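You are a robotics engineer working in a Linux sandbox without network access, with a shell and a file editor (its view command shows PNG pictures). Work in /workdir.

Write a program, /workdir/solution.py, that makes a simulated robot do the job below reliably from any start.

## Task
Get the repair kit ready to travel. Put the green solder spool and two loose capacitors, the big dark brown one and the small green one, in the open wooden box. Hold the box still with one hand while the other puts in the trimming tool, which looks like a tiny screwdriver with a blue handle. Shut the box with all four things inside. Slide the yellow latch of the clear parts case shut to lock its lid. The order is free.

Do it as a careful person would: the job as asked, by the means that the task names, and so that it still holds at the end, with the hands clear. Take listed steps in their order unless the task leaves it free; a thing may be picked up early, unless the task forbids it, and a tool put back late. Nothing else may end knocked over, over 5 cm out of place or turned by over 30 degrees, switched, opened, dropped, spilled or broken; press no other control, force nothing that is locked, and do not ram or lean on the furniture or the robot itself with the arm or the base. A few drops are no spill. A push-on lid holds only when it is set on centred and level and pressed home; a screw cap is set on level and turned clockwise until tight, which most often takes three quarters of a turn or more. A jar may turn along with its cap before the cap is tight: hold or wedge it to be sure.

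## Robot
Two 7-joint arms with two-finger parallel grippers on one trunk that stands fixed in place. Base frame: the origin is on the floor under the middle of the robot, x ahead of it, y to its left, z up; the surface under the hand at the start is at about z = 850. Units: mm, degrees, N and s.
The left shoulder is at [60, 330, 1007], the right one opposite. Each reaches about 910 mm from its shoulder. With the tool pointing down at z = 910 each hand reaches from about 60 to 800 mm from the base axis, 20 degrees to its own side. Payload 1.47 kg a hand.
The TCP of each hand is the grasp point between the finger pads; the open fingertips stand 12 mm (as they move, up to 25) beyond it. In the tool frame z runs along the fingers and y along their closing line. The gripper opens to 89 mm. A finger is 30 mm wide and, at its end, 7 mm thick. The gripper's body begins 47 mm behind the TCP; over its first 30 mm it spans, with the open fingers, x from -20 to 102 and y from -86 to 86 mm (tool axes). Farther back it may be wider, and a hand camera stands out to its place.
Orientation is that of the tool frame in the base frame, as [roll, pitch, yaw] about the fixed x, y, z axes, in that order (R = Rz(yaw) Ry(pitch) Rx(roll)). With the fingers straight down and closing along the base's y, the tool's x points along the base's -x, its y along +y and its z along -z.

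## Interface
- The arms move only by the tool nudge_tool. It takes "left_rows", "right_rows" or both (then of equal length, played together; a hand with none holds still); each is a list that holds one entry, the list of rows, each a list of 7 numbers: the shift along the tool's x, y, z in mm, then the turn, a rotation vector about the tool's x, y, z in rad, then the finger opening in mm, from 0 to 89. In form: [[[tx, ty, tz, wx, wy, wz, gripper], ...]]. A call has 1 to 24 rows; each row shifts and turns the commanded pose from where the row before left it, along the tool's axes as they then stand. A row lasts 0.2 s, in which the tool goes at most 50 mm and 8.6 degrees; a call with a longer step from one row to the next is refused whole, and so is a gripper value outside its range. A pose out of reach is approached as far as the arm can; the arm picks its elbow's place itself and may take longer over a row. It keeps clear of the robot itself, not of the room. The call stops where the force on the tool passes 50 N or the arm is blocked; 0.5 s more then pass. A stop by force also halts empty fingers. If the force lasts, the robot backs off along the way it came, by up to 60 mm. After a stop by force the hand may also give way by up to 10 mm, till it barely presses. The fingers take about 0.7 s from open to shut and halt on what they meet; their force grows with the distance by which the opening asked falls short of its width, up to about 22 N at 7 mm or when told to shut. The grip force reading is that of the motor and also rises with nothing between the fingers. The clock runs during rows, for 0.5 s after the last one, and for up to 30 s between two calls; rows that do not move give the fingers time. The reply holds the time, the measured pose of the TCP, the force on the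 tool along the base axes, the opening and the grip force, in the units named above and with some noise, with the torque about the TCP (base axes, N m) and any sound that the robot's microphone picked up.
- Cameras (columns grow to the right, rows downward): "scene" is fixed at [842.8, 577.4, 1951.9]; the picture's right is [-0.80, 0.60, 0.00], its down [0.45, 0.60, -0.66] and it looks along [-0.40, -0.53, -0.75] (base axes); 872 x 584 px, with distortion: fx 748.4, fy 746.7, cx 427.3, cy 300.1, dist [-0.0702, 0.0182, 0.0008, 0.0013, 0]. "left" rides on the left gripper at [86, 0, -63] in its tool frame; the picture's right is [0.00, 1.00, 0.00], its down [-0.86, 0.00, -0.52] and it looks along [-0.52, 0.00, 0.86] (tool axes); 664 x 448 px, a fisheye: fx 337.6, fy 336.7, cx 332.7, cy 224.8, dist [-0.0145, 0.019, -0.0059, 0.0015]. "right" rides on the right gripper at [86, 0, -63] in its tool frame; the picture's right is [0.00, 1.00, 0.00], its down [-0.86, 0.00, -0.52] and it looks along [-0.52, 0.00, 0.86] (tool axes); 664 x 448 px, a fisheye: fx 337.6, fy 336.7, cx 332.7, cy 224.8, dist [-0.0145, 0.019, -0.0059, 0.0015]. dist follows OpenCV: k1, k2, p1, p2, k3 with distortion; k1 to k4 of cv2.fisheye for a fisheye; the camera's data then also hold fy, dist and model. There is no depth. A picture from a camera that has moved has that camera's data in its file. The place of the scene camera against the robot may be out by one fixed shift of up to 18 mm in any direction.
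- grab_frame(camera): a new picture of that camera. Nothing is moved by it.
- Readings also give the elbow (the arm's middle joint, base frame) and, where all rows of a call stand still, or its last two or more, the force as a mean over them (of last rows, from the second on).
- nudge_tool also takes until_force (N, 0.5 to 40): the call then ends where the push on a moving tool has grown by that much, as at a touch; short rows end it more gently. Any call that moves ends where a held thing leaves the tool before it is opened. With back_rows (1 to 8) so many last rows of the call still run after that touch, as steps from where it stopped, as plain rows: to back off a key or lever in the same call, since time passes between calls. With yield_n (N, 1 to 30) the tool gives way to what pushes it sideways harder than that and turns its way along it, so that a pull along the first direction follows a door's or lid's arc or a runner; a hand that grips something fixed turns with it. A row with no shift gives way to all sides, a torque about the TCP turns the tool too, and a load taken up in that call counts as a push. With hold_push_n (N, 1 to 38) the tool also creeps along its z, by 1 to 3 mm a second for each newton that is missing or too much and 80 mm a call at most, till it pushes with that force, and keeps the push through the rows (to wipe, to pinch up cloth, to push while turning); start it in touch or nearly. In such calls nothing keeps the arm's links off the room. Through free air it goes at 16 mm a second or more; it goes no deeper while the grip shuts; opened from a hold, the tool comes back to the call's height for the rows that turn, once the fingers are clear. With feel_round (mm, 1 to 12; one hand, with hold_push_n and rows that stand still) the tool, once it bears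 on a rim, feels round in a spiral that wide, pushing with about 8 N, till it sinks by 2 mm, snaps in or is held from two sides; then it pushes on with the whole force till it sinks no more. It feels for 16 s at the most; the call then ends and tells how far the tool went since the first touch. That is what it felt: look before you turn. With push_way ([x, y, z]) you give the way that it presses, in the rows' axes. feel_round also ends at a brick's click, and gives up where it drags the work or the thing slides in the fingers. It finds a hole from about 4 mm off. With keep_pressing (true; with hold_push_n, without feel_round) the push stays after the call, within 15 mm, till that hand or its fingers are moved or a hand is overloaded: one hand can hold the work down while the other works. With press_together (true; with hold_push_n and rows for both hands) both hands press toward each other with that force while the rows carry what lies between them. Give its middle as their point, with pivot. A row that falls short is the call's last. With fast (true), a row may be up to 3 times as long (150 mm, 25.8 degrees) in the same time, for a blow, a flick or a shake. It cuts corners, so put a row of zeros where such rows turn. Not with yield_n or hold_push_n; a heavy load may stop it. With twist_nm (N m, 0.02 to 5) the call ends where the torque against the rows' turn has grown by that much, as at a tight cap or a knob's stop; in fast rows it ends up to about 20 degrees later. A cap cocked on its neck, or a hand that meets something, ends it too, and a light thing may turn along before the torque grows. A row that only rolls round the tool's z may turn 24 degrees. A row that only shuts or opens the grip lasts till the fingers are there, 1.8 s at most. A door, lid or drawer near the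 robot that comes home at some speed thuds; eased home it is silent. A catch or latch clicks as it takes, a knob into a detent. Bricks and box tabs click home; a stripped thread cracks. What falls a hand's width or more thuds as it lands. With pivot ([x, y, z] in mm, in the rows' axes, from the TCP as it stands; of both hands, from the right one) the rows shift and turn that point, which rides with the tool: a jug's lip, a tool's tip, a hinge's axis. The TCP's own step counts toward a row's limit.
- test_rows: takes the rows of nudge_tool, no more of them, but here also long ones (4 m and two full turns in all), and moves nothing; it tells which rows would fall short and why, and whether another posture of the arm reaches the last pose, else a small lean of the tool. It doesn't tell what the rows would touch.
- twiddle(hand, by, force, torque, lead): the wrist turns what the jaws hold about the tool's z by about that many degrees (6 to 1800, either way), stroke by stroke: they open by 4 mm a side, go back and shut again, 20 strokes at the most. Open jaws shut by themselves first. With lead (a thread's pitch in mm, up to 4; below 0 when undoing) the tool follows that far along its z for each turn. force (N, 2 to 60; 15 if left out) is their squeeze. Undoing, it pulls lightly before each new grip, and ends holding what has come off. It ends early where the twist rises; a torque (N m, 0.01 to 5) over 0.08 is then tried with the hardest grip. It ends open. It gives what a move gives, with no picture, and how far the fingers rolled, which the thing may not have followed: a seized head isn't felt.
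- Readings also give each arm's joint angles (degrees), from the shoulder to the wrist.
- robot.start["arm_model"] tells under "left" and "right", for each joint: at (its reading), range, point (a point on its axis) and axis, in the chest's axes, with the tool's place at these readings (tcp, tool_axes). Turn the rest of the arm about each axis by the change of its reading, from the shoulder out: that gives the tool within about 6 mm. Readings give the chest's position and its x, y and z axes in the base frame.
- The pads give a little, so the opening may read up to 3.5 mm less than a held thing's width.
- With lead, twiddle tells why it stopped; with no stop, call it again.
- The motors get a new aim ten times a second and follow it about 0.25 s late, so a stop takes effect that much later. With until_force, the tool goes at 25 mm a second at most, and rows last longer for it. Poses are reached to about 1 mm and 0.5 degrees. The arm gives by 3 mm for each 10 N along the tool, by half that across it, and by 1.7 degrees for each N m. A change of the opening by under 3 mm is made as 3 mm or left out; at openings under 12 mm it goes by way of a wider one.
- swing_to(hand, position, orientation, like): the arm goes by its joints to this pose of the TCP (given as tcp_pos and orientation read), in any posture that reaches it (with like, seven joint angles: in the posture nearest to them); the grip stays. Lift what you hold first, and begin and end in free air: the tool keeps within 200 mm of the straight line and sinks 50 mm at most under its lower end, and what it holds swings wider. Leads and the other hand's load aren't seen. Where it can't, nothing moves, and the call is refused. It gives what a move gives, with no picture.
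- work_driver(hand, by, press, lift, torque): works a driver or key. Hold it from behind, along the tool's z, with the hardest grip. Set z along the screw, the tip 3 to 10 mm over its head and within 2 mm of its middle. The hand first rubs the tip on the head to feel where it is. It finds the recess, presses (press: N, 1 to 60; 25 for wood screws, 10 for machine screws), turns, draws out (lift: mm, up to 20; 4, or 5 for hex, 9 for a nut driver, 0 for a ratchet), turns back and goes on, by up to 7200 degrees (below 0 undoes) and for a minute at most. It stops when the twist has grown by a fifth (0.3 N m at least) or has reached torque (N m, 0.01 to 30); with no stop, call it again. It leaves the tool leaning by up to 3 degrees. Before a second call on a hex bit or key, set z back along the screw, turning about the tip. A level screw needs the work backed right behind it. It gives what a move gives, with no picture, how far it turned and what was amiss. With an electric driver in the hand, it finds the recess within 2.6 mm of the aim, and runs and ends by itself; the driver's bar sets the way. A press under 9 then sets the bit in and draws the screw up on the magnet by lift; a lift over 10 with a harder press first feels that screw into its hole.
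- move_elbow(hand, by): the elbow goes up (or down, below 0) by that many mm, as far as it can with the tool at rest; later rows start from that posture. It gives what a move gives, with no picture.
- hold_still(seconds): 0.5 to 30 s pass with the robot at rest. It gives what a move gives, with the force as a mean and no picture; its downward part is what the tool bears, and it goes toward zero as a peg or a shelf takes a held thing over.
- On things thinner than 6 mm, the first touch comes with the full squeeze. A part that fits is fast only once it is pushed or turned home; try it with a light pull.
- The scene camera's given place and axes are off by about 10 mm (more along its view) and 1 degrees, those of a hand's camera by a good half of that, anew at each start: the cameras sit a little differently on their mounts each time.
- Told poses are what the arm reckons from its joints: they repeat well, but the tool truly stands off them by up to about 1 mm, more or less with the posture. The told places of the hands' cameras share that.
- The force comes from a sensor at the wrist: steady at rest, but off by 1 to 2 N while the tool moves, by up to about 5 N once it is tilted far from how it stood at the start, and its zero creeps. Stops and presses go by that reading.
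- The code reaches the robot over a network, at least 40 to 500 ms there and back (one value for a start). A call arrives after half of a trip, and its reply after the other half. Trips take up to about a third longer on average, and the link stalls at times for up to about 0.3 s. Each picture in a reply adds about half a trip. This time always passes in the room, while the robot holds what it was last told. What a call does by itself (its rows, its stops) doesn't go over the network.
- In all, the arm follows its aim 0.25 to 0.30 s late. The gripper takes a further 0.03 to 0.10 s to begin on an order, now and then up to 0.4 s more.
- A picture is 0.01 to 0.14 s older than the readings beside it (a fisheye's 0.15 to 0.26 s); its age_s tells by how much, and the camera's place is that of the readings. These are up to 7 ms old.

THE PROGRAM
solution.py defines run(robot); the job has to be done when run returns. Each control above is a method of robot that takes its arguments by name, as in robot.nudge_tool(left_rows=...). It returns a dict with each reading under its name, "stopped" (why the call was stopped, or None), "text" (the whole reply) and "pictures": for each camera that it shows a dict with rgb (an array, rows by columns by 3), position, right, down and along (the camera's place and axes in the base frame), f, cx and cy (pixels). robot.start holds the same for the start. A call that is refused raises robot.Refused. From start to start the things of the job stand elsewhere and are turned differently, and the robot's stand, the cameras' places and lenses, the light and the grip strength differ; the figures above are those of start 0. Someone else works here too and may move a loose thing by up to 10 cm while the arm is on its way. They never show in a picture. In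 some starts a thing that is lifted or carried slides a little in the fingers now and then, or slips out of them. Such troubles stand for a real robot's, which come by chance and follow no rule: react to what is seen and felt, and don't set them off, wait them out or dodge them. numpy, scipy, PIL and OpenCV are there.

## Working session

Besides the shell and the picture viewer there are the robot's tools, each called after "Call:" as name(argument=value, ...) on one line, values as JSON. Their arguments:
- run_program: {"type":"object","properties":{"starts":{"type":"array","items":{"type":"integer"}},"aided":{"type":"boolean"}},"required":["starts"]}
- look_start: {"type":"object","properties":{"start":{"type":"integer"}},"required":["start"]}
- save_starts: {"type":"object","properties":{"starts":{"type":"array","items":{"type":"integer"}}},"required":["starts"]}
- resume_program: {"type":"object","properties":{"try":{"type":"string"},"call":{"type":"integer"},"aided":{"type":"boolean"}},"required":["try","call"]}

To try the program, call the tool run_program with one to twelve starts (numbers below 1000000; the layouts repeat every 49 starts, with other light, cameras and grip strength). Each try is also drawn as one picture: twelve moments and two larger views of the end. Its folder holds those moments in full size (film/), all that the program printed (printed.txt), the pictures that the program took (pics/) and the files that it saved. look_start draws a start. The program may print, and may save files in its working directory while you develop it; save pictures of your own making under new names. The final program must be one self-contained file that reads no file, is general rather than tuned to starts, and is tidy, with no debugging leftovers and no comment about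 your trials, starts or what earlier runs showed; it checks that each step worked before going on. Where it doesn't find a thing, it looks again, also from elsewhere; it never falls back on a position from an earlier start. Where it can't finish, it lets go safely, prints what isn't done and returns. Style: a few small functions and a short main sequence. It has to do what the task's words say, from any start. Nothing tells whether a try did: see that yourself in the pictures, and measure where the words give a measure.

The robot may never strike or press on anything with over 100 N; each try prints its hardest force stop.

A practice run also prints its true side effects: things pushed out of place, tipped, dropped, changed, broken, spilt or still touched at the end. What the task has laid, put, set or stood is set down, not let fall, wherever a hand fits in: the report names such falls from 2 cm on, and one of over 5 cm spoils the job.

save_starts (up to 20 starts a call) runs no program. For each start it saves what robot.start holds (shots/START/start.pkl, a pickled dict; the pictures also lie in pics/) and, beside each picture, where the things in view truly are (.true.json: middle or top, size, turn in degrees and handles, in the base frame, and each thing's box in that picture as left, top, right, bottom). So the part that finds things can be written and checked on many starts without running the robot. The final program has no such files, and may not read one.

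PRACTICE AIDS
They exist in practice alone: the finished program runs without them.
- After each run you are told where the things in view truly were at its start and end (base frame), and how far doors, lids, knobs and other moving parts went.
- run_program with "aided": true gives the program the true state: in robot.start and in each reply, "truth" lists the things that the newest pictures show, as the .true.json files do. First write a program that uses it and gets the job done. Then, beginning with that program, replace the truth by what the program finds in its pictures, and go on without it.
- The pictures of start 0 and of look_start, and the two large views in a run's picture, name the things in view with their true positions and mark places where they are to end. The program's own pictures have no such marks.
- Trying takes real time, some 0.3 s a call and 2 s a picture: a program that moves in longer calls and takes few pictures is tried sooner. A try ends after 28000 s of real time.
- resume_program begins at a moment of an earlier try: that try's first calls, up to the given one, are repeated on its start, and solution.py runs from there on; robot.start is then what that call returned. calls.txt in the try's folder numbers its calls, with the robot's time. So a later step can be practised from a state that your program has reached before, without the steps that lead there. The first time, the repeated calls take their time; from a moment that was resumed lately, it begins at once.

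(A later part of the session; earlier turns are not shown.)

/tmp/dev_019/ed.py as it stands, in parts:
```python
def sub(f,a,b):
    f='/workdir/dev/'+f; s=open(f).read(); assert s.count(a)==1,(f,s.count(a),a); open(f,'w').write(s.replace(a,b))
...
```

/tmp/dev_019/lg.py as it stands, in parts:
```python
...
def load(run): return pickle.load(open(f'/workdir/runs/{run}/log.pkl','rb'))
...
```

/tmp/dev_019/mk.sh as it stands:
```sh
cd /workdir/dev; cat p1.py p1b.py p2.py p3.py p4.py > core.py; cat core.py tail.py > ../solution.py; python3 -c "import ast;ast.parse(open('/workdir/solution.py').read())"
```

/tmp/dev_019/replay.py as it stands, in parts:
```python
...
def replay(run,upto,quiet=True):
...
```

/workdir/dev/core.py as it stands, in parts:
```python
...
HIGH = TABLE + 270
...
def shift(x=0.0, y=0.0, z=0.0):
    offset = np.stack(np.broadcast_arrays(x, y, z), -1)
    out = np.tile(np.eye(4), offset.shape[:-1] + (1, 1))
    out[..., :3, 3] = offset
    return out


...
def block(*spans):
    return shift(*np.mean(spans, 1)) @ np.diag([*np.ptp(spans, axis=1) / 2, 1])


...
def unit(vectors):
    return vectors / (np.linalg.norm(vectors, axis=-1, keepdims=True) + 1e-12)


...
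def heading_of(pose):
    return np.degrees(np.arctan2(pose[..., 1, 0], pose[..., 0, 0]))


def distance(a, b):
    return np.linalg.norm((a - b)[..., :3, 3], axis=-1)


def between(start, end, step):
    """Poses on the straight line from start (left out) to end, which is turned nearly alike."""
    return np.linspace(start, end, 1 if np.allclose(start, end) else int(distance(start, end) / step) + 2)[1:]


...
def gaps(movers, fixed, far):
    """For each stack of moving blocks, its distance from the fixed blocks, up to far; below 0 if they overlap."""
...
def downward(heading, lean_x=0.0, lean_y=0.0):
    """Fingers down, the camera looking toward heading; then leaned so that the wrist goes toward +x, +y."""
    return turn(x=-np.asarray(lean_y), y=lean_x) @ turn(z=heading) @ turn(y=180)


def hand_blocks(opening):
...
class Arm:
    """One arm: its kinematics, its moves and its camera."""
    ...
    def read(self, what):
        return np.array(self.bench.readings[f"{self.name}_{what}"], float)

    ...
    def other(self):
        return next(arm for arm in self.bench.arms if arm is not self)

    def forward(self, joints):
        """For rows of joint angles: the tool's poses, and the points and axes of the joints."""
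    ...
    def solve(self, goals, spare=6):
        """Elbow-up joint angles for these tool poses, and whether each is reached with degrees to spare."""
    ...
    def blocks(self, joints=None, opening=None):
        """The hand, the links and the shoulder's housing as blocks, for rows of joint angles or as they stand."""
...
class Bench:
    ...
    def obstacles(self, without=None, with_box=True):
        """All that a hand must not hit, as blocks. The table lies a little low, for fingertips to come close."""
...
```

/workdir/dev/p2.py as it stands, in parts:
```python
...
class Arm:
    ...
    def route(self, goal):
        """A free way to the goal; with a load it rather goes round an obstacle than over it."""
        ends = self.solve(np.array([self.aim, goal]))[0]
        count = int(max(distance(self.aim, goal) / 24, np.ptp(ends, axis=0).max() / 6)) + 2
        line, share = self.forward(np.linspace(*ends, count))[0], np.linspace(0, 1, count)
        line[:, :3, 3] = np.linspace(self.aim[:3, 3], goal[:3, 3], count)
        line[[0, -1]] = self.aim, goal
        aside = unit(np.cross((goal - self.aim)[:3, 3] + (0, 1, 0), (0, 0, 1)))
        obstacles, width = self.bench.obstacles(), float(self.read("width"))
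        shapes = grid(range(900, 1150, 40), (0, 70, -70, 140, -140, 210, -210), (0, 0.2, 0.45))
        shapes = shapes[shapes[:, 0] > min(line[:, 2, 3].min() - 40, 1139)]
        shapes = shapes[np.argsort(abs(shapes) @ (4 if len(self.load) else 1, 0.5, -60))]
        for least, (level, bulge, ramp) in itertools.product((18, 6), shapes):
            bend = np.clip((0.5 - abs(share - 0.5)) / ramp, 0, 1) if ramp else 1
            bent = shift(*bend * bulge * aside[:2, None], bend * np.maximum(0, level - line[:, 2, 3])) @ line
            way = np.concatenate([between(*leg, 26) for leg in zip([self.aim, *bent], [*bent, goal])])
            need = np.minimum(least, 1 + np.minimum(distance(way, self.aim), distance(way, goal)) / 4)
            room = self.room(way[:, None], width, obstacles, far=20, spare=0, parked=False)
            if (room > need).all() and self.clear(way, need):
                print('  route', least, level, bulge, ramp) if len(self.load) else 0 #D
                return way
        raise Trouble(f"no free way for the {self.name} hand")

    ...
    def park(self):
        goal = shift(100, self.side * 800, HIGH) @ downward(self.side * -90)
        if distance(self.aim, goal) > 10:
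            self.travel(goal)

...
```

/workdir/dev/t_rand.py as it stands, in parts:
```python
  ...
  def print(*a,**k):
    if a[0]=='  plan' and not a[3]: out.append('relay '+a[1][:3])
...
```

```bash
cd /workdir; cat dev/p4.py; cat dev/tail.py; cat dev/show.sh dev/brief.sh
```

```text
# ---------------------------------------------------------------- steps

LID_ANGLES = np.r_[np.arange(LID_OPEN - 5, 20, -5), np.arange(20, -1, -4)]
LID_OPENINGS = np.interp(LID_ANGLES, (20, 100), (70, 28))


def line_up(bench, name, plan):
    """Hover over the thing and look; gives the grasp, or None if the thing calls for a new plan."""
    arm, thing, expected = plan.arm, THINGS[name], bench.loose[name]
    arm.other.park()
    arm.travel(over_grasp(expected @ np.linalg.inv(plan.held)), thing.width + 14)
    bench.views.append(view := arm.look())
    seen = bench.spot(view)
    if name not in seen:
        raise Trouble(f"the {name} is not where it was")
    pose = seen[name][0]
    twist = 0 if name == "spool" else wrap(heading_of(pose) - heading_of(expected), thing.symmetry)
    bench.loose[name] = pose = shift(*pose[:3, 3]) @ turn(z=heading_of(expected) + twist)
    bench.map_clutter(view)
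    grasp = pose @ np.linalg.inv(plan.held)
    print('  seen', name, pose[:2, 3].round(1), round(heading_of(pose)), 'off', round(distance(pose, expected), 1), round(twist), 'doubt', round(seen[name][1], 3), toward_tip.n if name == 'tool' else '') #D
    steady = distance(pose, expected) < 15 and abs(twist) < 20
    return grasp if steady and grasp_room(bench, arm, name, grasp[None])[0] > 1 else None


def pick_up(bench, name, plan, grasp):
    arm, thing = plan.arm, THINGS[name]
    arm.move(grasp @ shift(z=-38))
    if (short := arm.touch(grasp)) > 3.5:
        raise Trouble(f"a finger met something beside the {name}")
    if arm.bench.readings["stopped"]:
        arm.follow(shift(z=1) @ arm.aim)
    if not -5 < arm.grip(0) - thing.width < 3:
        arm.grip(thing.width + 14)
        raise Trouble(f"the fingers missed the {name}")
    del bench.loose[name]
    arm.load = np.r_[plan.held @ thing.blocks, shift(z=12) @ plan.held @ thing.blocks]
    arm.holds, arm.source = name, arm.aim
    arm.move([shift(z=8) @ arm.aim, shift(z=8) @ over_grasp(arm.aim)], step=15)


def let_go(arm, spare):
    arm.follow(shift(z=0.7) @ arm.aim)
    arm.grip(min(89, arm.read("width") + spare))
    arm.load = NOTHING


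def set_on_table(arm, pose):
    """Put what the hand holds down on the table, with the hand in that pose."""
    arm.travel(shift(z=8) @ over_grasp(pose))
    arm.move(shift(z=8) @ pose @ shift(z=-30))
    if arm.touch(shift(z=8) @ pose) < 3:
        arm.touch(shift(z=-3) @ pose)
    let_go(arm, 14)
    arm.move(over_grasp(arm.aim))


def stand_aside(bench, arm):
    """Make way, with the load low over the table, for the other hand to come to the box."""
    y = bench.box[1, 3] + arm.side * 280
    if arm.side * (arm.aim[1, 3] - y) < 0:
        x, heading = grid((340, 400), np.arange(0, 360, 30)).T
        spots = shift(x, y, TABLE + 100) @ downward(heading)
        spots = spots[arm.room(spots[:, None], 20, bench.obstacles(), arm.load, far=20) > 15]
        arm.travel(min(spots, key=lambda spot: abs(arm.solve(spot[None])[0][0, 6] - arm.read("joint angles")[6])))


def hold_box(bench, arm, pinch):
    arm.travel(over_pinch(bench.box @ pinch), 20)
    bench.follow_box(arm.look())
    arm.move(shift(z=30) @ bench.box @ pinch)
    if arm.touch(bench.box @ pinch) > 3 or not 2.5 < arm.grip(0) < 9:
        raise Trouble("the fingers did not get hold of the box's wall")


def release_box(arm):
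    arm.grip(20)
    arm.move(over_pinch(arm.aim), step=15)


def put_in(bench, name, plan):
    arm, thing = plan.arm, THINGS[name]
    over_rim = shift(z=RIM + 7 - lowest(plan.place @ arm.load))
    arm.travel(over_rim @ bench.box @ plan.place)
    bench.follow_box(arm.look())
    place = bench.box @ plan.place
    arm.move(over_rim @ place)
    arm.touch(shift(z=FLOOR - 3 - (plan.place @ plan.held)[2, 3]) @ place)
    pose = np.linalg.inv(bench.box) @ arm.tool @ plan.held
    print('  down', name, pose[:3, 3].round(1), round(heading_of(pose))) #D
    if arm.read("width") < thing.width - 5 or pose[2, 3] > FLOOR + max(19, thing.height):
        bench.margin += 2
        raise Trouble(f"the {name} did not go down into the box")
    let_go(arm, 7)
    bench.packed[name] = shift(*pose[:2, 3], FLOOR) @ turn(z=heading_of(pose))
    arm.move(shift(z=85) @ place, step=15)


def account_for(bench, name):
    """A thing that is nowhere on the table is in the box if it slipped from the fingers right above it."""
    if name in bench.dropped:
        spot = (np.linalg.inv(bench.box) @ bench.dropped.pop(name))[:2, 3]
        if (abs(spot) < (55, 80)).all():
            bench.packed[name] = shift(*np.clip(spot, (-20, -45), (20, 45)), FLOOR) @ turn(z=THINGS[name].slot[3])
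            return
    raise Trouble(f"the {name} is not in sight")


def pack(bench, name):
    """Put one thing into the box; the other hand holds the box still for the trimming tool."""
    if bench.box is not None and not bench.lid:
        reopen_lid(bench)
    if bench.box is None or not bench.lid:
        raise Trouble("no open box is in sight")
    if name not in bench.loose and name not in bench.packed:
        account_for(bench, name)
    known = {}
    for _ in range(6):
        if name in bench.packed:
            return
        direct = plan_packing(bench, name, known)
        plan = direct or plan_relay(bench, name, known)
        bench.goes[name, plan.arm] += 1
        print('  plan', name, plan.arm.name, bool(direct), (plan.held[2, :3] * 57).round(), (plan.place @ plan.held)[:3, 3].round(), None if plan.pinch is None else plan.pinch[:3, 2:].round(1).T.tolist()) #D
        if (grasp := line_up(bench, name, plan)) is None:
            continue
        pick_up(bench, name, plan, grasp)
        if not direct:
            set_on_table(plan.arm, plan.place)
            bench.loose[name] = plan.place @ plan.held
        elif plan.pinch is None:
            put_in(bench, name, plan)
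        else:
            stand_aside(bench, plan.arm)
            hold_box(bench, plan.arm.other, plan.pinch)
            put_in(bench, name, plan)
            plan.arm.park()
            release_box(plan.arm.other)
    if name not in bench.packed:
        raise Trouble(f"the {name} does not keep still")


def lid_way(tilt, lean, flip):
    """The hand's way, in the box's frame, for fingers astride the lid's brass tab that ease the lid shut."""
    tips = (lid_pose(LID_ANGLES) @ (104, -29.5, 2.5, 1))[:, :3]
    turned = turn(y=np.interp(LID_ANGLES, (25, 100), (tilt, -8))) @ downward(flip * 90, 0, lean)
    way = shift(*tips.T) @ turned @ shift(0, flip * LID_OPENINGS / 2, 15 - fingertip(LID_OPENINGS))
    clear = shift(x=12) @ way[-1]
    return np.r_[[way[0] @ shift(z=-70)], way, [clear, clear @ shift(z=-20), shift(x=10, z=70) @ clear]]


def best_way(bench, ways, opening, obstacles):
    """The first of these ways of the hand that an arm can follow freely; gives (arm, index)."""
    arms = sorted(bench.arms, key=lambda arm: abs(np.linalg.norm(ways[0, -1, :2, 3] - arm.points[0, :2]) - 420))
    for (index, way), arm in itertools.product(enumerate(ways), arms):
        if arm.room(way[None], opening, obstacles)[0] > 2:
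            arm.other.park()
            return arm, index
    raise Trouble("neither hand can get there")


def plan_lid(bench):
    ways = np.array([lid_way(*style) for style in grid((30, 20), (0, 12, -12, 25, -25, 38, -38), (1, -1))])
    body = bench.box @ block((-47, 35), (-72, 72), (0, 36))
    arm, index = best_way(bench, bench.box @ ways, LID_OPENINGS[-1], np.r_[bench.obstacles(with_box=False), [body]])
    return arm, ways[index]


def reopen_lid(bench):
    """Lift a lid that has fallen shut too early."""
    arm, way = plan_lid(bench)
    arm.travel(bench.box @ way[-1], LID_OPENINGS[-1])
    bench.follow_box(arm.look())
    way = bench.box @ way[::-1]
    arm.move(way[1])
    if arm.touch(way[2]) > 3:
        raise Trouble("a finger met something in front of the box")
    arm.move(way[3:-1], LID_OPENINGS[::-1], step=3)
    bench.lid = LID_OPEN
    arm.move(way[-1], step=15)
    survey(bench)


def shut_lid(bench):
    arm, way = plan_lid(bench)
    arm.travel(bench.box @ way[0], LID_OPENINGS[0])
    bench.follow_box(arm.look())
    way = bench.box @ way
    arm.move(way[0] @ shift(z=35))
    if arm.touch(way[1]) > 3:
        raise Trouble("a finger met the lid's edge")
    bench.lid = 0.0
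    arm.move(way[2:-6], LID_OPENINGS[1:-3], step=6)
    arm.move(way[-6:-2], step=0.4)
    arm.move(way[-2:], step=15)


def lid_gap(bench):
    """Touch the top of the lid near its front; gives how far it stands above its shut height."""
    ways = bench.box @ shift(25, 0, RIM + 6.4 + fingertip(20) + np.array([40, 8])) @ downward(np.arange(4) * 90)[:, None]
    arm, index = best_way(bench, ways, 20, bench.obstacles())
    arm.travel(ways[index, 0], 20)
    gap = arm.touch(shift(z=-12) @ ways[index, 1]) - 4
    arm.move(ways[index, 0])
    return gap


def case_shift(before, after, latch):
    """How far the parts case has moved along the latch's way between two pictures from one place."""
    points = apply(latch, grid(np.arange(-14, 90), np.arange(-120, 121), (35,))).reshape(104, -1, 3)
    a, b = (sample(np.where(view.hidden | (view.grey > 1), np.nan, view.grey), view.pixels(points))
            for view in (before, after))
    a[:45, 75:166] = np.nan
    return min(range(-4, 20), key=lambda dx: np.nanmean(abs(a[4:-20] - b[4 + dx:dx - 20])))


def lock_case(bench):
    """Press on the yellow latch, which also holds the light case down, and slide it shut."""
    if bench.latch is None:
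        raise Trouble("the latch is not in sight")
    ways = shift(z=60 + fingertip(20) + np.array([45, 6])) @ downward(np.array([180, 0]))[:, None]
    arm, index = best_way(bench, bench.latch @ ways, 20, bench.obstacles())
    hover, ready = bench.latch @ ways[index, 0], ways[index, 1]
    arm.travel(hover, 20)
    first = arm.look()
    start = latch = find_latch(first)
    slid = 0
    for _ in range(3):
        if latch is None:
            raise Trouble("the latch is not where it was")
        arm.move(shift(z=8) @ latch @ ready)
        if not 1 < arm.touch(shift(z=-11) @ latch @ ready) < 9:
            raise Trouble("the fingers did not land on the latch")
        arm.follow(shift(*latch[:3, 0] * (15 - slid)) @ arm.aim, step=1, hold_push_n=15)
        arm.move([shift(z=15) @ arm.tool, hover], step=15)
        view = arm.look()
        if (latch := find_latch(view)) is not None:
            dragged = case_shift(first, view, start)
            slid = (np.linalg.inv(start) @ latch)[0, 3] - dragged
            print('  latch', (np.linalg.inv(start) @ latch)[:2, 3].round(1), 'slid', round(slid, 1)) #D
            if slid > 11 or dragged > 8:
                return
    raise Trouble("the latch does not slide")


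def close_box(bench):
    if bench.box is None:
        raise Trouble("the box is not in sight")
    if bench.lid:
        shut_lid(bench)
    gap = lid_gap(bench)
    print('  lid gap', round(gap, 1)) #D
    if not -2.5 < gap < 4.5:
        raise Trouble("the lid does not lie flat on the box")


def free_hands(bench):
    """Back off with both hands, put back what one still holds, and park them."""
    for arm in bench.arms:
        if len(arm.load) and arm.grip(0) < 2:
            bench.dropped[arm.holds], arm.load = arm.tool, NOTHING
        if not len(arm.load) and arm.opening == 0:
            arm.grip(20)
        if arm.aim[2, 3] < TABLE + 150:
            arm.follow(shift(z=50) @ arm.aim if len(arm.load) else arm.aim @ shift(z=-50), step=15)
        if "other arm" in bench.readings["text"]:
            arm.follow(shift(*45 * unit(arm.aim[:2, 3] - arm.other.points[0, :2])) @ arm.aim, step=48)
    first, second = sorted(bench.arms, key=lambda arm: len(arm.load))
    with contextlib.suppress(Trouble):
        first.park()
    if len(second.load):
        set_on_table(second, second.source)
    second.park()
    first.park()


def attempt(bench, step, *arguments):
    """Try a step a few times, looking the table over anew after each trouble; gives whether it worked."""
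    for _ in range(4):
        try:
            if bench.troubled:
                free_hands(bench)
                survey(bench)
                bench.troubled = False
            step(bench, *arguments)
            return True
        except (Trouble, bench.robot.Refused) as trouble:
            print(f"{step.__name__}: {trouble}")
            bench.troubled = True
    return False


def run(robot):
    bench = Bench(robot)
    undone = [f"the {name} is not in the box" for name in THINGS if not attempt(bench, pack, name)]
    if undone or not attempt(bench, close_box):
        undone.append("the box is not shut")
    if not attempt(bench, lock_case):
        undone.append("the parts case is not locked")
    bench.troubled = False
    attempt(bench, free_hands)
    print("Not done: " + "; ".join(undone) if undone else "The repair kit is ready to travel.")


# ---- dev logger
import sys, pickle, time, traceback
class _Proxy:
    def __init__(s, r): s.r=r; s.start=r.start; s.Refused=r.Refused; s.log=[('start',{},r.start)]
    def __getattr__(s, n):
        def f(**k):
            try: rep=getattr(s.r,n)(**k)
            except s.r.Refused as e:
                print('  #',len(s.log),n,'REFUSED',e); raise
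            s.log.append((n,k,rep))
            h=k.get('hand') or ('left' if 'left_rows' in k else 'right' if 'right_rows' in k else None)
            extra=[l for l in rep['text'].split('\n') if l.startswith('heard')]
            who=[f.name for f in traceback.extract_stack()[:-1] if f.name not in('call','follow','run','_run','<module>','attempt','move','picture','<listcomp>') and f.name[0]!='_' and f.name!='main'][-2:]
            if h and h+'_tcp_pos' in rep:
                print('  #',len(s.log)-1,'%.0f'%rep['time_s'],'>'.join(who),h[0],rep[h+'_tcp_pos'],'F',rep[h+'_contact_force'],'w',rep[h+'_width'],'q',[round(a) for a in rep[h+'_joint angles']],rep['stopped'] or '',*extra)
            elif n!='hold_still': print('  #',len(s.log)-1,'>'.join(who),n,k.get('camera',''),*extra, rep['text'][:300] if n=='test_rows' and 'fall short' in rep['text'] else '')
            return rep
        return f
_run=run
def run(robot):
    real=sys.stdout; sys.stdout=open('out.txt','w',buffering=1); p=_Proxy(robot); t=time.process_time()
    import signal
    def late(*a): raise KeyboardInterrupt('cpu cap')
    try: signal.signal(signal.SIGVTALRM,late); signal.setitimer(signal.ITIMER_VIRTUAL,300)
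    except Exception as e: print('no cap',e)
    try: _run(p)
    except BaseException: traceback.print_exc(file=sys.stdout)
    signal.setitimer(signal.ITIMER_VIRTUAL,0)
    print('cpu %.0f'%(time.process_time()-t),'calls',len(p.log))
    pickle.dump(p.log,open('log.pkl','wb')); sys.stdout.close(); sys.stdout=real
    print(''.join([l for l in open('out.txt') if not l.startswith('  ')][-8:])[-700:])
# usage: show.sh run from to
cut -c1-200 runs/$1/out.txt | sed 's/\[//g; s/\]//g; s/, /,/g; s/stopped in row/STOP/; s/the force on the tool changed.*/touch/; s/^  //' | sed -n "$2,$3p"
# non-call lines of a run
grep -v '^  #' runs/$1/out.txt | cut -c1-130 | sed 's/np.float64//g; s/  */ /g; s/ capacitor//; s/box moved by/bm/' | grep -v survey.*tool | tr '\n' ';' | sed 's/; *plan/\n plan/g'; echo
```

```bash
cd /workdir; sh dev/brief.sh 023_start28; echo; sh dev/brief.sh 023_start33; grep -n -v '^  ' runs/023_start28/out.txt runs/023_start33/out.txt
```

```text
 survey 160 (0.95, 338) {'too': (384.0, -173.0, 5), 'sma': (236.0, -248.0, 171), 'big': (326.0, -52.0, 29), 'spo': (345.0, -114.0
 plan tool right True [ 10. -0. -56.] [12. 36. 10.] [[-0.0, 0.6, -0.8], [43.8, -46.1, 58.2]]; seen tool [ 385.1 -173.1] 5 off 1.2 0 doubt 0.04 (0.35, 7); bm [ 0.6 -1.1] -0.3 (0.94, 216); route 18 940.0 -70.0 0.2; bm [-0.1 0.9] -0.1 (0.9, 199); down tool [13. 35.6 9.8] -90
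 plan small right True [ 0. 0. -57.] [ 14. -35. 16.] None; seen small [ 236.7 -246.7] 171 off 1.5 0 doubt 0.058 ;pack: no free way for the right hand; route 18 900.0 0.0 0.45; survey 160 (0.93, 334) {'sma': (236.0, -248.0, 171), 'big': (326.0, -52.0, 28), 'spo': (346.0, -114.0, 96), 'box': (255.0, 179.0
 plan small right True [ 0. 0. -57.] [ 15. -37. 18.] None; seen small [ 236.7 -244.9] 170 off 2.8 -1 doubt 0.048 ; route 18 980.0 -70.0 0.45; bm [-0.6 0.3] -0.5 (0.97, 220); down small [ 14.4 -36.8 10.9] -148
 plan spool left True [ 0. 0. -57.] [-13. -19. 24.] None; seen spool [ 345.5 -113.9] 126 off 0.7 0 doubt 0.024 ; route 18 980.0 -140.0 0.2; bm [ 0.3 -0.6] 0.1 (0.94, 160); down spool [-12.9 -19.3 14.5] 171
 plan big left True [ 0. -0. -57.] [-10. 35. 22.] None; seen big [325.4 -51.6] -152 off 0.7 0 doubt 0.036 ; route 18 900.0 -70.0 0.2; bm [0.5 0.3] 0.4 (0.91, 214); down big [-10.9 34. 17.9] -179; bm [-0.2 0.8] -0.3 (0.87, 134); lid gap 2.1; latch [17.2 0.7] slid 13.2;The repair kit is ready to travel.;cpu 35 calls 190;

 survey 160 (0.96, 535) {'too': (397.0, -178.0, 4), 'sma': (184.0, 70.0, 154), 'big': (371.0, -9.0, 146), 'spo': (202.0, -209.0, 
 plan tool right True [ 10. -0. -56.] [11. 35. 10.] [[-0.0, 0.6, -0.8], [43.8, -46.1, 58.2]]; seen tool [ 394.9 -177.8] 5 off 2.3 0 doubt 0.042 (0.41, 7); bm [ 0.8 -2. ] 0.1 (0.99, 225); route 18 940.0 -70.0 0.45; bm [0.1 3.2] 0.2 (0.85, 206); down tool [11.3 34.2 9.4] -95
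 plan small left True [ 0. 0. -57.] [ 18. -37. 18.] None; seen small [183.4 72. ] 154 off 1.7 0 doubt 0.043 ; route 18 900.0 0.0 0.45; bm [-0.4 -1.6] -0.2 (0.92, 207); down small [ 17.6 -38. 10.1] -180
 plan spool left True [ 0. 0. -57.] [-12. -18. 20.] None;pack: the left hand did not get there (None); survey 160 (0.94, 545) {'big': (371.0, -9.0, 145), 'spo': (202.0, -208.0, 24), 'box': (378.0, 177.0, 145), 'lat': (576.0, -249.0
 plan spool left True [ 0. -0. -57.] [-13. -18. 19.] None;pack: the left hand did not get there (None); survey 160 (0.93, 552) {'big': (372.0, -10.0, 146), 'spo': (202.0, -209.0, 163), 'box': (379.0, 176.0, 145), 'lat': (576.0, -250
 plan spool right True [ 10. 0. -56.] [-13. -19. 19.] None;pack: the spool is not where it was; survey 160 (0.94, 545) {'big': (371.0, -9.0, 146), 'spo': (232.0, -279.0, 70), 'box': (378.0, 176.0, 145), 'lat': (577.0, -249.0
 plan spool right True [ 10. 0. -56.] [-13. -19. 19.] None; seen spool [ 233.5 -280.1] -170 off 1.9 0 doubt 0.031 ; route 18 900.0 -70.0 0.2; bm [ 0.1 -0.7] -0.1 (0.81, 232); down spool [-13.5 -18.4 11.5] -180
 plan big left True [ 0. -0. -57.] [-8. 33. 21.] None; seen big [371.8 -8.4] 146 off 0.9 0 doubt 0.044 ; route 18 900.0 -140.0 0.2; bm [-0.9 0.1] 0.5 (0.87, 230); down big [-8.5 33.4 18.6] 172; bm [ 0.7 -0.4] -0.8 (0.91, 139); lid gap 1.8; latch [16.7 0.8] slid 12.7;The repair kit is ready to travel.;cpu 54 calls 232;
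runs/023_start28/out.txt:61:pack: no free way for the right hand
runs/023_start28/out.txt:195:The repair kit is ready to travel.
runs/023_start28/out.txt:196:cpu 35 calls 190
runs/023_start33/out.txt:78:pack: the left hand did not get there (None)
runs/023_start33/out.txt:104:pack: the left hand did not get there (None)
runs/023_start33/out.txt:128:pack: the spool is not where it was
runs/023_start33/out.txt:229:The repair kit is ready to travel.
runs/023_start33/out.txt:230:cpu 54 calls 232
```

```bash
cd /workdir; sh dev/show.sh 023_start28 48 66; echo; sh dev/show.sh 023_start33 70 130; cat dev/replay.py dev/lg.py
```

```text
# 50 92 pack>release_box l 242.1,242.0,968.9 F 0.3,0.2,-0.6 w 20.0 q -13,-38,2,153,29,95,41 
plan small capacitor right True   0.   0. -57.  14. -35.  16. None
# 51 94 park>travel l 242.0,242.6,1120.5 F 0.1,0.4,-0.6 w 20.0 q -12,-39,-1,130,30,116,52 
# 52 97 travel>swing l 100.6,799.6,1119.7 F 0.0,-0.3,0.0 w 20.0 q -82,-1,-4,92,0,88,5 
# 53 100 travel>swing r 236.2,-248.3,1119.9 F 0.2,-0.1,-0.2 w 20.0 q 24,-53,1,132,0,101,33 
# 54 102 line_up>travel r 236.2,-248.1,930.8 F 0.1,0.0,0.2 w 20.0 q 24,-62,1,167,1,75,33 
# 55 103 travel>grip r 236.1,-248.1,930.9 F 0.1,-0.2,0.1 w 26.0 q 24,-62,1,167,1,75,33 
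# 57 line_up>look grab_frame right 
seen small capacitor  236.7 -246.7 171 off 1.5 0 doubt 0.058 
# 58 106 pack>pick_up r 236.7,-247.2,914.2 F 0.1,-0.2,-0.2 w 26.0 q 24,-61,1,169,1,72,33 
# 59 108 pick_up>touch r 236.9,-247.4,876.1 F 0.1,0.3,0.0 w 26.0 q 24,-58,2,175,2,64,33 
# 60 109 pick_up>grip r 236.9,-247.4,876.2 F 0.1,0.3,0.1 w 12.4 q 24,-58,2,175,2,64,33 
# 61 111 pack>pick_up r 236.6,-247.2,938.9 F 0.4,0.3,-0.1 w 12.4 q 23,-61,2,165,2,76,33 
pack: no free way for the right hand
# 62 116 free_hands>grip r 236.8,-247.0,938.9 F 0.3,0.1,-0.2 w 12.4 q 23,-61,2,165,2,76,33 
# 63 118 free_hands r 236.6,-247.0,989.2 F 0.4,-0.1,-0.2 w 12.4 q 23,-61,2,157,1,84,32 
route 18 900.0 0.0 0.45
# 64 119 set_on_table>travel r 236.6,-246.9,938.9 F -0.1,-0.3,-0.1 w 12.4 q 24,-61,1,165,1,76,33 
# 65 120 free_hands>set_on_table r 236.6,-247.1,913.9 F -0.1,0.1,-0.3 w 12.4 q 23,-61,2,169,2,72,33 

# 69 131 put_in>let_go l 386.6,217.5,886.0 F 0.0,-0.1,0.6 w 11.9 q 10,-18,9,149,4,48,161 
# 70 132 let_go>grip l 386.4,217.7,886.6 F 0.3,0.3,0.5 w 19.1 q 10,-18,9,149,4,49,161 
# 71 134 pack>put_in l 385.9,217.0,979.2 F -0.1,-0.1,-0.1 w 19.1 q 10,-25,8,139,4,66,161 
plan spool left True   0.   0. -57. -12. -18.  20. None
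# 72 136 line_up>travel l 385.5,216.3,1119.7 F -0.5,-0.1,0.3 w 19.1 q 10,-25,7,116,3,89,161 
# 73 139 travel>swing l 202.5,-208.2,1119.7 F 0.1,-0.1,0.4 w 19.1 q 74,19,1,68,0,94,134 
# 74 143 line_up>travel l 213.4,-208.3,943.0 F 0.1,0.1,0.5 w 19.1 q 72,18,2,97,0,64,133 
# 75 144 line_up>travel l 213.8,-208.2,943.1 F 0.2,0.0,0.6 w 19.1 q 72,18,2,97,0,64,133 
pack: the left hand did not get there (None)
# 76 146 free_hands l 213.1,-208.7,993.3 F 0.3,-0.1,0.1 w 19.1 q 72,17,2,91,0,72,133 
# 77 148 park>travel l 213.1,-208.2,1119.4 F -0.1,-0.1,0.6 w 19.1 q 72,20,3,67,-1,94,133 
# 78 153 travel>swing l 99.5,799.6,1120.6 F 0.1,0.0,0.2 w 19.1 q -86,0,0,92,0,88,5 
# 79 157 travel>swing l 339.1,219.5,1130.3 F -0.7,-0.2,0.4 w 19.1 q 16,-17,0,106,6,110,-143 
# 80 158 travel>grip l 339.2,219.9,1130.1 F -0.5,0.1,0.4 w 88.9 q 16,-17,0,106,6,110,-143 
# 82 survey>look_around grab_frame left 
# 83 161 travel>swing l 430.4,230.2,1129.4 F -0.1,0.4,0.2 w 88.9 q 15,-13,-1,103,1,95,-146 
# 85 survey>look_around grab_frame left 
# 86 164 travel>swing l 360.4,20.8,1129.6 F -0.3,0.4,0.2 w 88.9 q 37,6,2,82,13,108,-120 
# 88 survey>look_around grab_frame left 
# 89 174 travel>swing l 100.1,799.9,1120.1 F 0.2,-0.1,0.6 w 88.9 q -45,-1,-40,92,0,88,5 
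# 90 178 travel>swing r 340.0,-219.3,1130.3 F 0.4,0.3,0.2 w 20.2 q 15,-16,1,105,6,110,-143 
# 91 179 travel>grip r 339.5,-220.3,1129.6 F 0.2,0.1,0.2 w 88.9 q 15,-17,1,106,6,110,-143 
# 93 survey>look_around grab_frame right 
# 94 181 travel>swing r 430.5,-230.5,1129.9 F 0.3,0.2,0.0 w 88.9 q 14,-12,0,102,1,95,-146 
# 96 survey>look_around grab_frame right 
# 97 184 travel>swing r 359.6,-19.5,1130.1 F -0.2,0.2,0.3 w 88.9 q 36,6,2,83,13,107,-119 
# 99 survey>look_around grab_frame right 
survey 160 (0.94,545) {'big': (371.0,-9.0,145),'spo': (202.0,-208.0,24),'box': (378.0,177.0,145),'lat': (576.0,-249.0,-15)} 
plan spool left True   0.  -0. -57. -13. -18.  19. None
# 100 194 travel>swing r 101.4,-799.7,1119.8 F 0.3,0.0,0.2 w 88.9 q -58,0,-26,92,0,88,5 
# 101 199 travel>swing l 202.0,-208.1,1120.3 F 0.2,0.0,0.2 w 88.9 q 74,18,2,68,-1,93,130 
# 102 201 travel>grip l 202.0,-208.1,1120.3 F 0.2,0.1,0.4 w 57.6 q 74,18,2,68,-1,93,130 
# 103 204 line_up>travel l 216.5,-208.2,947.5 F 0.0,-0.1,0.3 w 57.6 q 72,18,2,97,-1,65,128 
# 104 205 line_up>travel l 216.7,-208.1,947.7 F 0.0,-0.2,0.2 w 57.6 q 72,18,2,97,-1,65,128 
pack: the left hand did not get there (None)
# 105 207 free_hands l 216.3,-208.0,997.6 F -0.1,0.0,0.4 w 57.6 q 72,17,2,91,-1,72,128 
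# 106 209 park>travel l 216.3,-208.1,1119.6 F -0.2,0.1,0.1 w 57.6 q 72,20,3,66,-1,94,128 
# 107 213 travel>swing l 101.0,800.0,1119.5 F 0.0,-0.3,0.2 w 57.6 q -78,0,-6,92,0,88,5 
# 108 217 travel>swing l 340.5,219.8,1130.0 F -0.5,0.2,0.7 w 57.6 q 15,-16,1,105,6,110,-143 
# 109 219 travel>grip l 340.0,220.3,1129.9 F -0.6,0.3,0.6 w 88.9 q 15,-16,1,105,6,110,-143 
# 111 survey>look_around grab_frame left 
# 112 222 travel>swing l 429.5,230.1,1129.7 F -0.4,-0.1,0.3 w 88.9 q 14,-13,0,103,1,95,-146 
# 114 survey>look_around grab_frame left 
# 115 224 travel>swing l 359.0,19.8,1130.5 F -0.5,0.5,0.8 w 88.9 q 37,5,2,83,12,107,-119 
# 117 survey>look_around grab_frame left 
# 118 233 travel>swing l 99.8,799.9,1120.1 F -0.1,0.0,0.3 w 88.9 q -58,0,-27,92,0,88,5 
# 119 237 travel>swing r 340.3,-220.0,1130.0 F 0.1,0.1,0.2 w 88.9 q 13,-16,2,105,6,110,-143 
# 121 survey>look_around grab_frame right 
# 122 240 travel>swing r 430.5,-229.6,1130.2 F 0.1,0.4,0.1 w 88.9 q 12,-13,2,103,2,95,-146 
# 124 survey>look_around grab_frame right 
# 125 243 travel>swing r 360.1,-20.9,1129.5 F 0.1,0.0,0.1 w 88.9 q 36,5,2,83,13,107,-120 
# 127 survey>look_around grab_frame right 
survey 160 (0.93,552) {'big': (372.0,-10.0,146),'spo': (202.0,-209.0,163),'box': (379.0,176.0,145),'lat': (576.0,-250.0,-15)} 
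plan spool right True  10.   0. -56. -13. -19.  19. None
# 128 254 travel>swing r 210.8,-200.0,1120.1 F 0.1,-0.1,-0.1 w 88.9 q 41,-43,0,126,0,107,-2 
# 129 255 travel>grip r 210.8,-199.9,1120.2 F 0.1,0.1,-0.2 w 58.0 q 41,-43,0,126,0,107,-2 
# 130 258 line_up>travel r 210.4,-201.0,930.2 F 0.3,-0.2,-0.1 w 58.0 q 41,-47,0,159,0,78,-2 
# 132 line_up>look grab_frame right 
pack: the spool is not where it was
# 133 260 free_hands r 216.6,-194.9,979.7 F 0.3,0.0,-0.2 w 58.0 q 41,-46,0,151,0,86,-2 
# 134 262 park>travel r 216.3,-194.7,1119.8 F -0.1,0.2,0.3 w 58.0 q 40,-42,1,125,0,107,-3 
import sys,io,contextlib; sys.path.insert(0,'/workdir/dev')
from lg import *; import core
class Stop(BaseException): pass
class Fake:
    class Refused(Exception): pass
    def __init__(s,log,upto): s.log=log; s.i=0; s.upto=upto; s.start=log[0][2]
    def __getattr__(s,n):
        def f(**k):
            s.i+=1
            if s.i>s.upto or s.i>=len(s.log): raise Stop()
            if s.log[s.i][0]!=n: print('DIVERGED at',s.i,n,s.log[s.i][0],file=sys.stderr); raise Stop()
            return s.log[s.i][2]
        return f
def replay(run,upto,quiet=True):
    keep=[]; init=core.Bench.__init__
    def new(s,r): keep.append(s); init(s,r)
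    core.Bench.__init__=new
    try:
        with contextlib.redirect_stdout(io.StringIO() if quiet else sys.stdout): core.run(Fake(load(run),upto))
    except Stop: pass
    core.Bench.__init__=init
    return keep[0]
def bgr(view): 
    import numpy as np
    return np.ascontiguousarray(view.lens['rgb'][...,::-1])
def plot(b,out='/tmp/b.png',ways=()):
    import numpy as np,cv2
    im=np.full((700,1300,3),255,np.uint8)
    px=lambda p: np.c_[650-p[:,1],780-p[:,0]].astype(np.int32)
    for c in core.corners(b.obstacles()[1:]): cv2.polylines(im,[cv2.convexHull(px(c))],True,(0,0,0),1)
    for w in ways: cv2.polylines(im,[px(w[:,:3,3])],False,(0,0,255),1)
    cv2.line(im,(0,780-int(b.edge)),(1300,780-int(b.edge)),(255,0,0))
    cv2.imwrite(out,im)
import pickle,numpy as np
def load(run): return pickle.load(open(f'/workdir/runs/{run}/log.pkl','rb'))
def frames(run):
    """(call number, camera, picture, last readings, truth so far)"""
    out=[];last=None;T={}
    for i,(n,k,rep) in enumerate(load(run)):
        if 'left_tcp_pos' in rep: last=rep
        for t in rep.get('truth',[]):
            if 'top' not in t: T[t['name']]=t
        for c,p in rep.get('pictures',{}).items():
            if c!='scene': out.append((i,c,p,last,dict(T)))
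    return out
NAMES={'spool':'solder spool','big capacitor':'4700 microfarad radial capacitor','small capacitor':'470 microfarad 50 volt radial capacitor','tool':'trimming tool'}
```

```bash
cd /workdir/dev; cat > /tmp/a.py <<'E'
from replay import *
import numpy as np
from core import *
L=load('023_start33')
for i in (74,103):
    r=L[i][2]; print([l for l in r['text'].split('\n') if 'reach' in l or 'arm' in l][:3]); print(r['left_tcp_pos'],r['left_orientation'],r['right_joint angles'],r['right_elbow'],r['left_elbow'])
    b=replay('023_start33',i); a=b.arms[0]
    tool=a.tool
    sh=shift(*a.other.points[0]) @ [block((-90, 90), (-90, 90), (-300, 340)), block((0, 142), (-60, 60), (-300, 120))]
    print(heading_of(tool), gaps((tool@hand_blocks(a.opening))[None],sh,80), gaps((tool@hand_blocks(a.opening))[:,None],sh,80).round())
    print(gaps(a.blocks()[0][:,None],a.other.blocks()[0],200).round())
    print(gaps(a.blocks()[0][:,None],b.obstacles()[1:2],200).round())
E
python3 /tmp/a.py
```

```text
Traceback (most recent call last):
  File "/tmp/a.py", line 1, in <module>
    from replay import *
ModuleNotFoundError: No module named 'replay'
```

```bash
cd /workdir/dev; cp /tmp/a.py _a.py; python3 _a.py
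```

```text
['left hand out of reach, approached as far as the arm can: row 16 (row 16: the arm would meet the other arm; short by 15.0 mm and 0.0 degrees)']
[213.4, -208.3, 943.0] [-179.8, 0.1, 58.5] [-42.6, -0.2, -42.4, 91.9, -0.1, 88.5, 4.8] [64.0, -382.0, 1300.0] [100.9, 194.1, 1269.0]
58.5 [3.94597722] [43. 45. 50. 52. 45. 46. 44. 45. 33. 19.  4. 80. 80. 15.]
[ 75.  70.  83.  75.  77.  68.  73.  63.  52.  38.  28. 122. 151.  37.
 200.  70.  42. 200.]
[200. 200. 200. 200. 200. 200. 200. 184. 184. 184. 200. 200. 200. 195.
  66.  54. 100. 200.]
['left hand out of reach, approached as far as the arm can: row 15 (row 15: the arm would meet the other arm; short by 8.0 mm and 0.0 degrees)']
[216.5, -208.2, 947.5] [179.9, 0.0, 54.1] [-58.2, -0.4, -26.6, 92.2, -0.4, 88.1, 5.3] [63.8, -380.9, 1300.1] [101.9, 195.2, 1269.0]
54.099999999999994 [5.61751442] [43. 49. 50. 56. 45. 51. 44. 50. 33. 19.  6. 80. 80. 15.]
[ 89.  65.  97.  72.  92.  66.  78.  65.  54.  40.  33. 122. 148.  36.
 200.  62.  47. 200.]
[200. 200. 200. 200. 200. 190. 200. 170. 189. 189. 200. 200. 200. 199.
  66.  56. 103. 200.]
```

```bash
cd /workdir/dev; cat > _a.py <<'E'
from replay import *
import numpy as np, core
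from core import *
keep={}
r0=core.Arm.route
def route(s,goal):
    keep['g']=goal; keep['a']=s; keep['aim']=s.aim
    return r0(s,goal)
core.Arm.route=route
b=replay('023_start28',61); a=keep['a']; goal=keep['g']
print(a.aim[:3,3],heading_of(a.aim),goal[:3,3],heading_of(goal),goal[:3,2],b.box[:3,3],heading_of(b.box))
print(a.solve(np.array([a.aim,goal])))
self=a
ends = self.solve(np.array([self.aim, goal]))[0]
count = int(max(distance(self.aim, goal) / 24, np.ptp(ends, axis=0).max() / 6)) + 2
line, share = self.forward(np.linspace(*ends, count))[0], np.linspace(0, 1, count)
line[:, :3, 3] = np.linspace(self.aim[:3, 3], goal[:3, 3], count)
line[[0, -1]] = self.aim, goal
aside = unit(np.cross((goal - self.aim)[:3, 3] + (0, 1, 0), (0, 0, 1)))
obstacles, width = self.bench.obstacles(), float(self.read("width"))
for level,bulge,ramp in [(980,-70,.45),(980,70,.45),(1060,70,0),(1060,70,.2),(1060,0,0),(1060,-70,.2)]:
    bend = np.clip((0.5 - abs(share - 0.5)) / ramp, 0, 1) if ramp else 1
    bent = shift(*bend * bulge * aside[:2, None], bend * np.maximum(0, level - line[:, 2, 3])) @ line
    way = np.concatenate([between(*leg, 26) for leg in zip([self.aim, *bent], [*bent, goal])])
    need = np.minimum(6, 1 + np.minimum(distance(way, self.aim), distance(way, goal)) / 4)
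    room = self.room(way[:, None], width, obstacles, far=20, spare=0, parked=False)
    print(level,bulge,ramp,room.round().astype(int).tolist())
    print('   load',gaps(way[:, None] @ self.load, np.r_[self.bench.obstacles(), self.other.blocks()[0]], 6).round().astype(int).tolist())
    print('   arm',gaps(self.blocks(self.solve(way)[0]), self.other.blocks()[0], 30).round().astype(int).tolist())
E
python3 _a.py
```

```text
[ 236.65570625 -246.72761605  938.91812087] -9.32300252006471 [261.74512499 215.95706201 941.07209141] 167.93156821043954 [-0.01020644 -0.01222288 -0.99987321] [254.97753634 178.68216505 850.        ] 148.40087315334506
(array([[ 2.52085077e+01, -6.13530525e+01,  0.00000000e+00,
         1.65372294e+02,  8.10657571e-04,  7.59805753e+01,
         3.45416907e+01],
       [ 6.95975736e+01,  2.34718334e+01,  0.00000000e+00,
         9.00920373e+01,  3.42138294e-01,  6.72965688e+01,
        -9.84629252e+01]]), array([ True,  True]))
980 -70 0.45 [20, 20, 20, 20, 20, 20, 20, 20, 20, 20, 20, 20, 20, 20, 20, 20, 20, 20, 15, 6, 1, -1, 1]
   load [6, 6, 6, 6, 6, 6, 6, 6, 6, 6, 6, 6, 6, 6, 6, 6, 6, 6, 6, 6, 6, 6, 6]
   arm [30, 30, 30, 30, 30, 30, 30, 30, 30, 30, 30, 30, 30, 30, 30, 30, 30, 30, 30, 30, 30, 24, 18]
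980 70 0.45 [20, 20, 20, 20, 20, 20, 20, 20, 20, 20, 20, 20, 20, 20, 13, -4, -17, -24, -9, 7, 20, 12, 1]
   load [6, 6, 6, 6, 6, 6, 6, 6, 6, 6, 6, 6, 6, 6, 6, 6, -5, -20, -11, 3, 6, 6, 6]
   arm [30, 30, 30, 30, 30, 30, 30, 30, 30, 30, 30, 30, 30, 30, 30, 30, 30, 30, 30, 30, 30, 23, 18]
1060 70 0 [20, 20, 20, 20, 20, 20, 20, 20, 20, 20, 20, 20, 20, 20, 20, 20, 20, 20, 20, 20, 20, 20, 20, 20, 20, 20, 20, 20, 20, 20, 20, 20, 20, 12, 1]
   load [6, 6, 6, 6, 6, 6, 6, 6, 6, 6, 6, 6, 6, 6, 6, 6, 6, 6, 6, 6, 6, 6, 6, 6, 6, 6, 6, 6, 6, 6, 6, 6, 6, 6, 6]
   arm [30, 30, 30, 30, 30, 30, 30, 30, 30, 30, 30, 30, 30, 30, 30, 30, 30, 30, 30, 30, 30, 30, 30, 30, 30, 30, 30, 30, 30, 30, 30, 30, 28, 18, 18]
1060 70 0.2 [20, 20, 20, 20, 20, 20, 20, 20, 20, 20, 20, 20, 20, 20, 20, 20, 20, 20, 20, 20, 20, 20, 20, 20, 20, 10, 3, 11, 18, 20, 20, 10, 1]
   load [6, 6, 6, 6, 6, 6, 6, 6, 6, 6, 6, 6, 6, 6, 6, 6, 6, 6, 6, 6, 6, 6, 6, 6, 6, 4, -1, 6, 6, 6, 6, 6, 6]
   arm [30, 30, 30, 30, 30, 30, 30, 30, 30, 30, 30, 30, 30, 30, 30, 30, 30, 30, 30, 30, 30, 30, 30, 30, 30, 30, 30, 30, 30, 30, 30, 20, 18]
1060 0 0 [20, 20, 20, 20, 20, 20, 20, 20, 20, 20, 20, 20, 20, 20, 20, 20, 20, 20, 20, 20, 20, 20, 20, 20, 20, 13, 5, 1, 1, 1, 1, 1, 1]
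   load [6, 6, 6, 6, 6, 6, 6, 6, 6, 6, 6, 6, 6, 6, 6, 6, 6, 6, 6, 6, 6, 6, 6, 6, 6, 6, 6, 6, 6, 6, 6, 6, 6]
   arm [30, 30, 30, 30, 30, 30, 30, 30, 30, 30, 30, 30, 30, 30, 30, 30, 30, 30, 30, 30, 30, 30, 30, 30, 30, 30, 24, 22, 18, 18, 18, 18, 18]
1060 -70 0.2 [20, 20, 20, 20, 20, 20, 20, 20, 20, 20, 20, 20, 20, 20, 20, 20, 20, 20, 20, 20, 20, 20, 18, 12, 7, 2, -3, -7, -11, -12, -9, -5, 1]
   load [6, 6, 6, 6, 6, 6, 6, 6, 6, 6, 6, 6, 6, 6, 6, 6, 6, 6, 6, 6, 6, 6, 6, 6, 6, 6, 6, 6, 6, 6, 6, 6, 6]
   arm [30, 30, 30, 30, 30, 30, 30, 30, 30, 30, 30, 30, 30, 30, 30, 30, 30, 30, 30, 30, 30, 30, 30, 30, 30, 30, 30, 30, 30, 28, 24, 21, 18]
```

```bash
cd /workdir/dev; cp -r /workdir/dev /tmp/dev_023; cat > _a.py <<'E'
from replay import *
import numpy as np, core
from core import *
b=replay('023_start28',1)
for a in b.arms:
  for y in (700,720,740,800,860,880): print(y,a.solve((shift(100,a.side*y,HIGH)@downward(a.side*-90))[None])[0].round())
E
python3 _a.py; grep -h 'travel>swing . \[\(99\|100\|101\)\.' ../runs/02[03]_*/out.txt | sed 's/.* q //' | awk -F, '{print $1,$3}' | tr -d '[' | sort -n | uniq -c | tr '\n' ';' | sed 's/  */ /g'
```

```text
700 [[-84. -20.   0. 111.   0.  88.   6.]]
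720 [[-84. -16.   0. 108.   0.  88.   6.]]
740 [[-84. -12.   0. 105.   0.  87.   6.]]
800 [[-85.  -0.   0.  92.   0.  88.   5.]]
860 [[-86.  13.   0.  76.   0.  91.   4.]]
880 [[-86.  17.   0.  70.   0.  93.   4.]]
700 [[-84. -20.   0. 111.   0.  88.   6.]]
720 [[-84. -16.   0. 108.   0.  88.   6.]]
740 [[-84. -12.   0. 105.   0.  87.   6.]]
800 [[-85.  -0.   0.  92.   0.  88.   5.]]
860 [[-86.  13.   0.  76.   0.  91.   4.]]
880 [[-86.  17.   0.  70.   0.  93.   4.]]
 1 -86 0; 1 -84 -1; 2 -83 -2; 1 -82 -3; 3 -82 -4; 2 -81 -4; 3 -80 -5; 8 -79 -6; 1 -78 -6; 8 -78 -7; 3 -78 -8; 3 -77 -8; 3 -76 -10; 8 -76 -9; 7 -75 -10; 6 -74 -11; 7 -73 -12; 4 -72 -13; 1 -72 -14; 4 -71 -14; 1 -70 -14; 5 -70 -15; 2 -70 -16; 3 -69 -16; 1 -68 -17; 1 -68 -18; 2 -67 -18; 1 -66 -18; 1 -64 -21; 1 -62 -23; 1 -59 -26; 1 -58 -26; 3 -58 -27; 2 -57 -28; 1 -56 -28; 1 -56 -29; 2 -52 -33; 2 -48 -37; 1 -47 -38; 1 -46 -39; 2 -45 -40; 1 -40 -44; 1 -40 -45; 1 -37 -47; 1 -37 -48; 3 -30 -55; 4 -29 -56; 3 -28 -56; 2 -28 -57;
```

```bash
cd /workdir/dev; cat ed.py; python3 - <<'E'
from ed import *
sub('p2.py','shift(100, self.side * 800, HIGH)','shift(100, self.side * 740, HIGH)')
sub('p2.py','need = np.minimum(least, 1 + np.minimum(distance(way, self.aim), distance(way, goal)) / 4)','need = np.minimum(least, np.minimum(distance(way, self.aim), distance(way, goal)) / 4)')
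E
sh mk.sh; cat t_route.py | head -70
```

```text
def sub(f,a,b):
    f='/workdir/dev/'+f; s=open(f).read(); assert s.count(a)==1,(f,s.count(a),a); open(f,'w').write(s.replace(a,b))
def between(f,a,z,b):
    """replace from a up to (not including) z"""
    f='/workdir/dev/'+f; s=open(f).read(); assert s.count(a)==1,(f,s.count(a),a); i=s.index(a); j=s.index(z,i+1) if z else len(s); open(f,'w').write(s[:i]+b+s[j:])
exec(open('core.py').read())
import tr,lg,time,types,sys,io
np.set_printoptions(precision=0,suppress=True,linewidth=170)
src=open('t_plan.py').read(); exec(src[src.index('def world'):src.index('if __name__')])
def call(self,control,**k):
    r=self.bench.readings; n=self.name; P=self.aim
    if control=='swing_to': P=pose_of(k['position'],Rotation.from_euler('xyz',k['orientation'],True).as_matrix())
    q,ok=self.solve(P[None],0)
    if not ok[0]: print(' UNREACH',P[:3,3],end='')
    r[n+'_tcp_pos']=P[:3,3]; r[n+'_orientation']=Rotation.from_matrix(P[:3,:3]).as_euler('xyz',True); r[n+'_joint angles']=q[0]
    r[n+'_elbow']=self.forward(q)[1][0,3]; r[n+'_width']=self.opening or getattr(self,'w',6); r['stopped']=None
Arm.call=call; Arm.look=lambda s:None; Bench.follow_box=lambda s,v:None
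def line_up(bench,name,plan):
    arm=plan.arm; arm.other.park(); g=bench.loose[name]@np.linalg.inv(plan.held); arm.travel(over_grasp(g),THINGS[name].width+14); arm.w=THINGS[name].width; arm.other.w=6; return g
_hb=hold_box
_print=print
def print(*a,**k):
    if a[0]=='  route': _print(' r%d/%d/%d/%.1f'%(a[1],a[2]-900,a[3],a[4]),end='')
    elif a[0]=='  plan': _print(' |',a[1][:3],a[2][0],'' if a[3] else 'relay',end='')
    elif not str(a[0]).startswith('  '): _print(*a,**k)
def lock(bench):
    ways = shift(z=60 + fingertip(20) + np.array([45, 6])) @ downward(np.array([180, 0]))[:, None]
    arm, index = best_way(bench, bench.latch @ ways, 20, bench.obstacles()); arm.travel(bench.latch@ways[index,0],20)
for s in [int(a) for a in sys.argv[1:]] or [s for s in tr.starts() if s<49 and s!=1]:
    b=world(s); b.readings=dict(b.readings); print('%2d'%s,end=''); t=time.time()
    try:
        for a in b.arms: lookout(a,*LOOKOUTS[-1])
        for k in THINGS: pack(b,k)
        shut_lid(b); lid_gap(b); lock(b)
        for a in b.arms: a.park()
    except Trouble as e: print(' TROUBLE',e,end='')
    print(' %.0fs'%(time.time()-t),flush=True)
```

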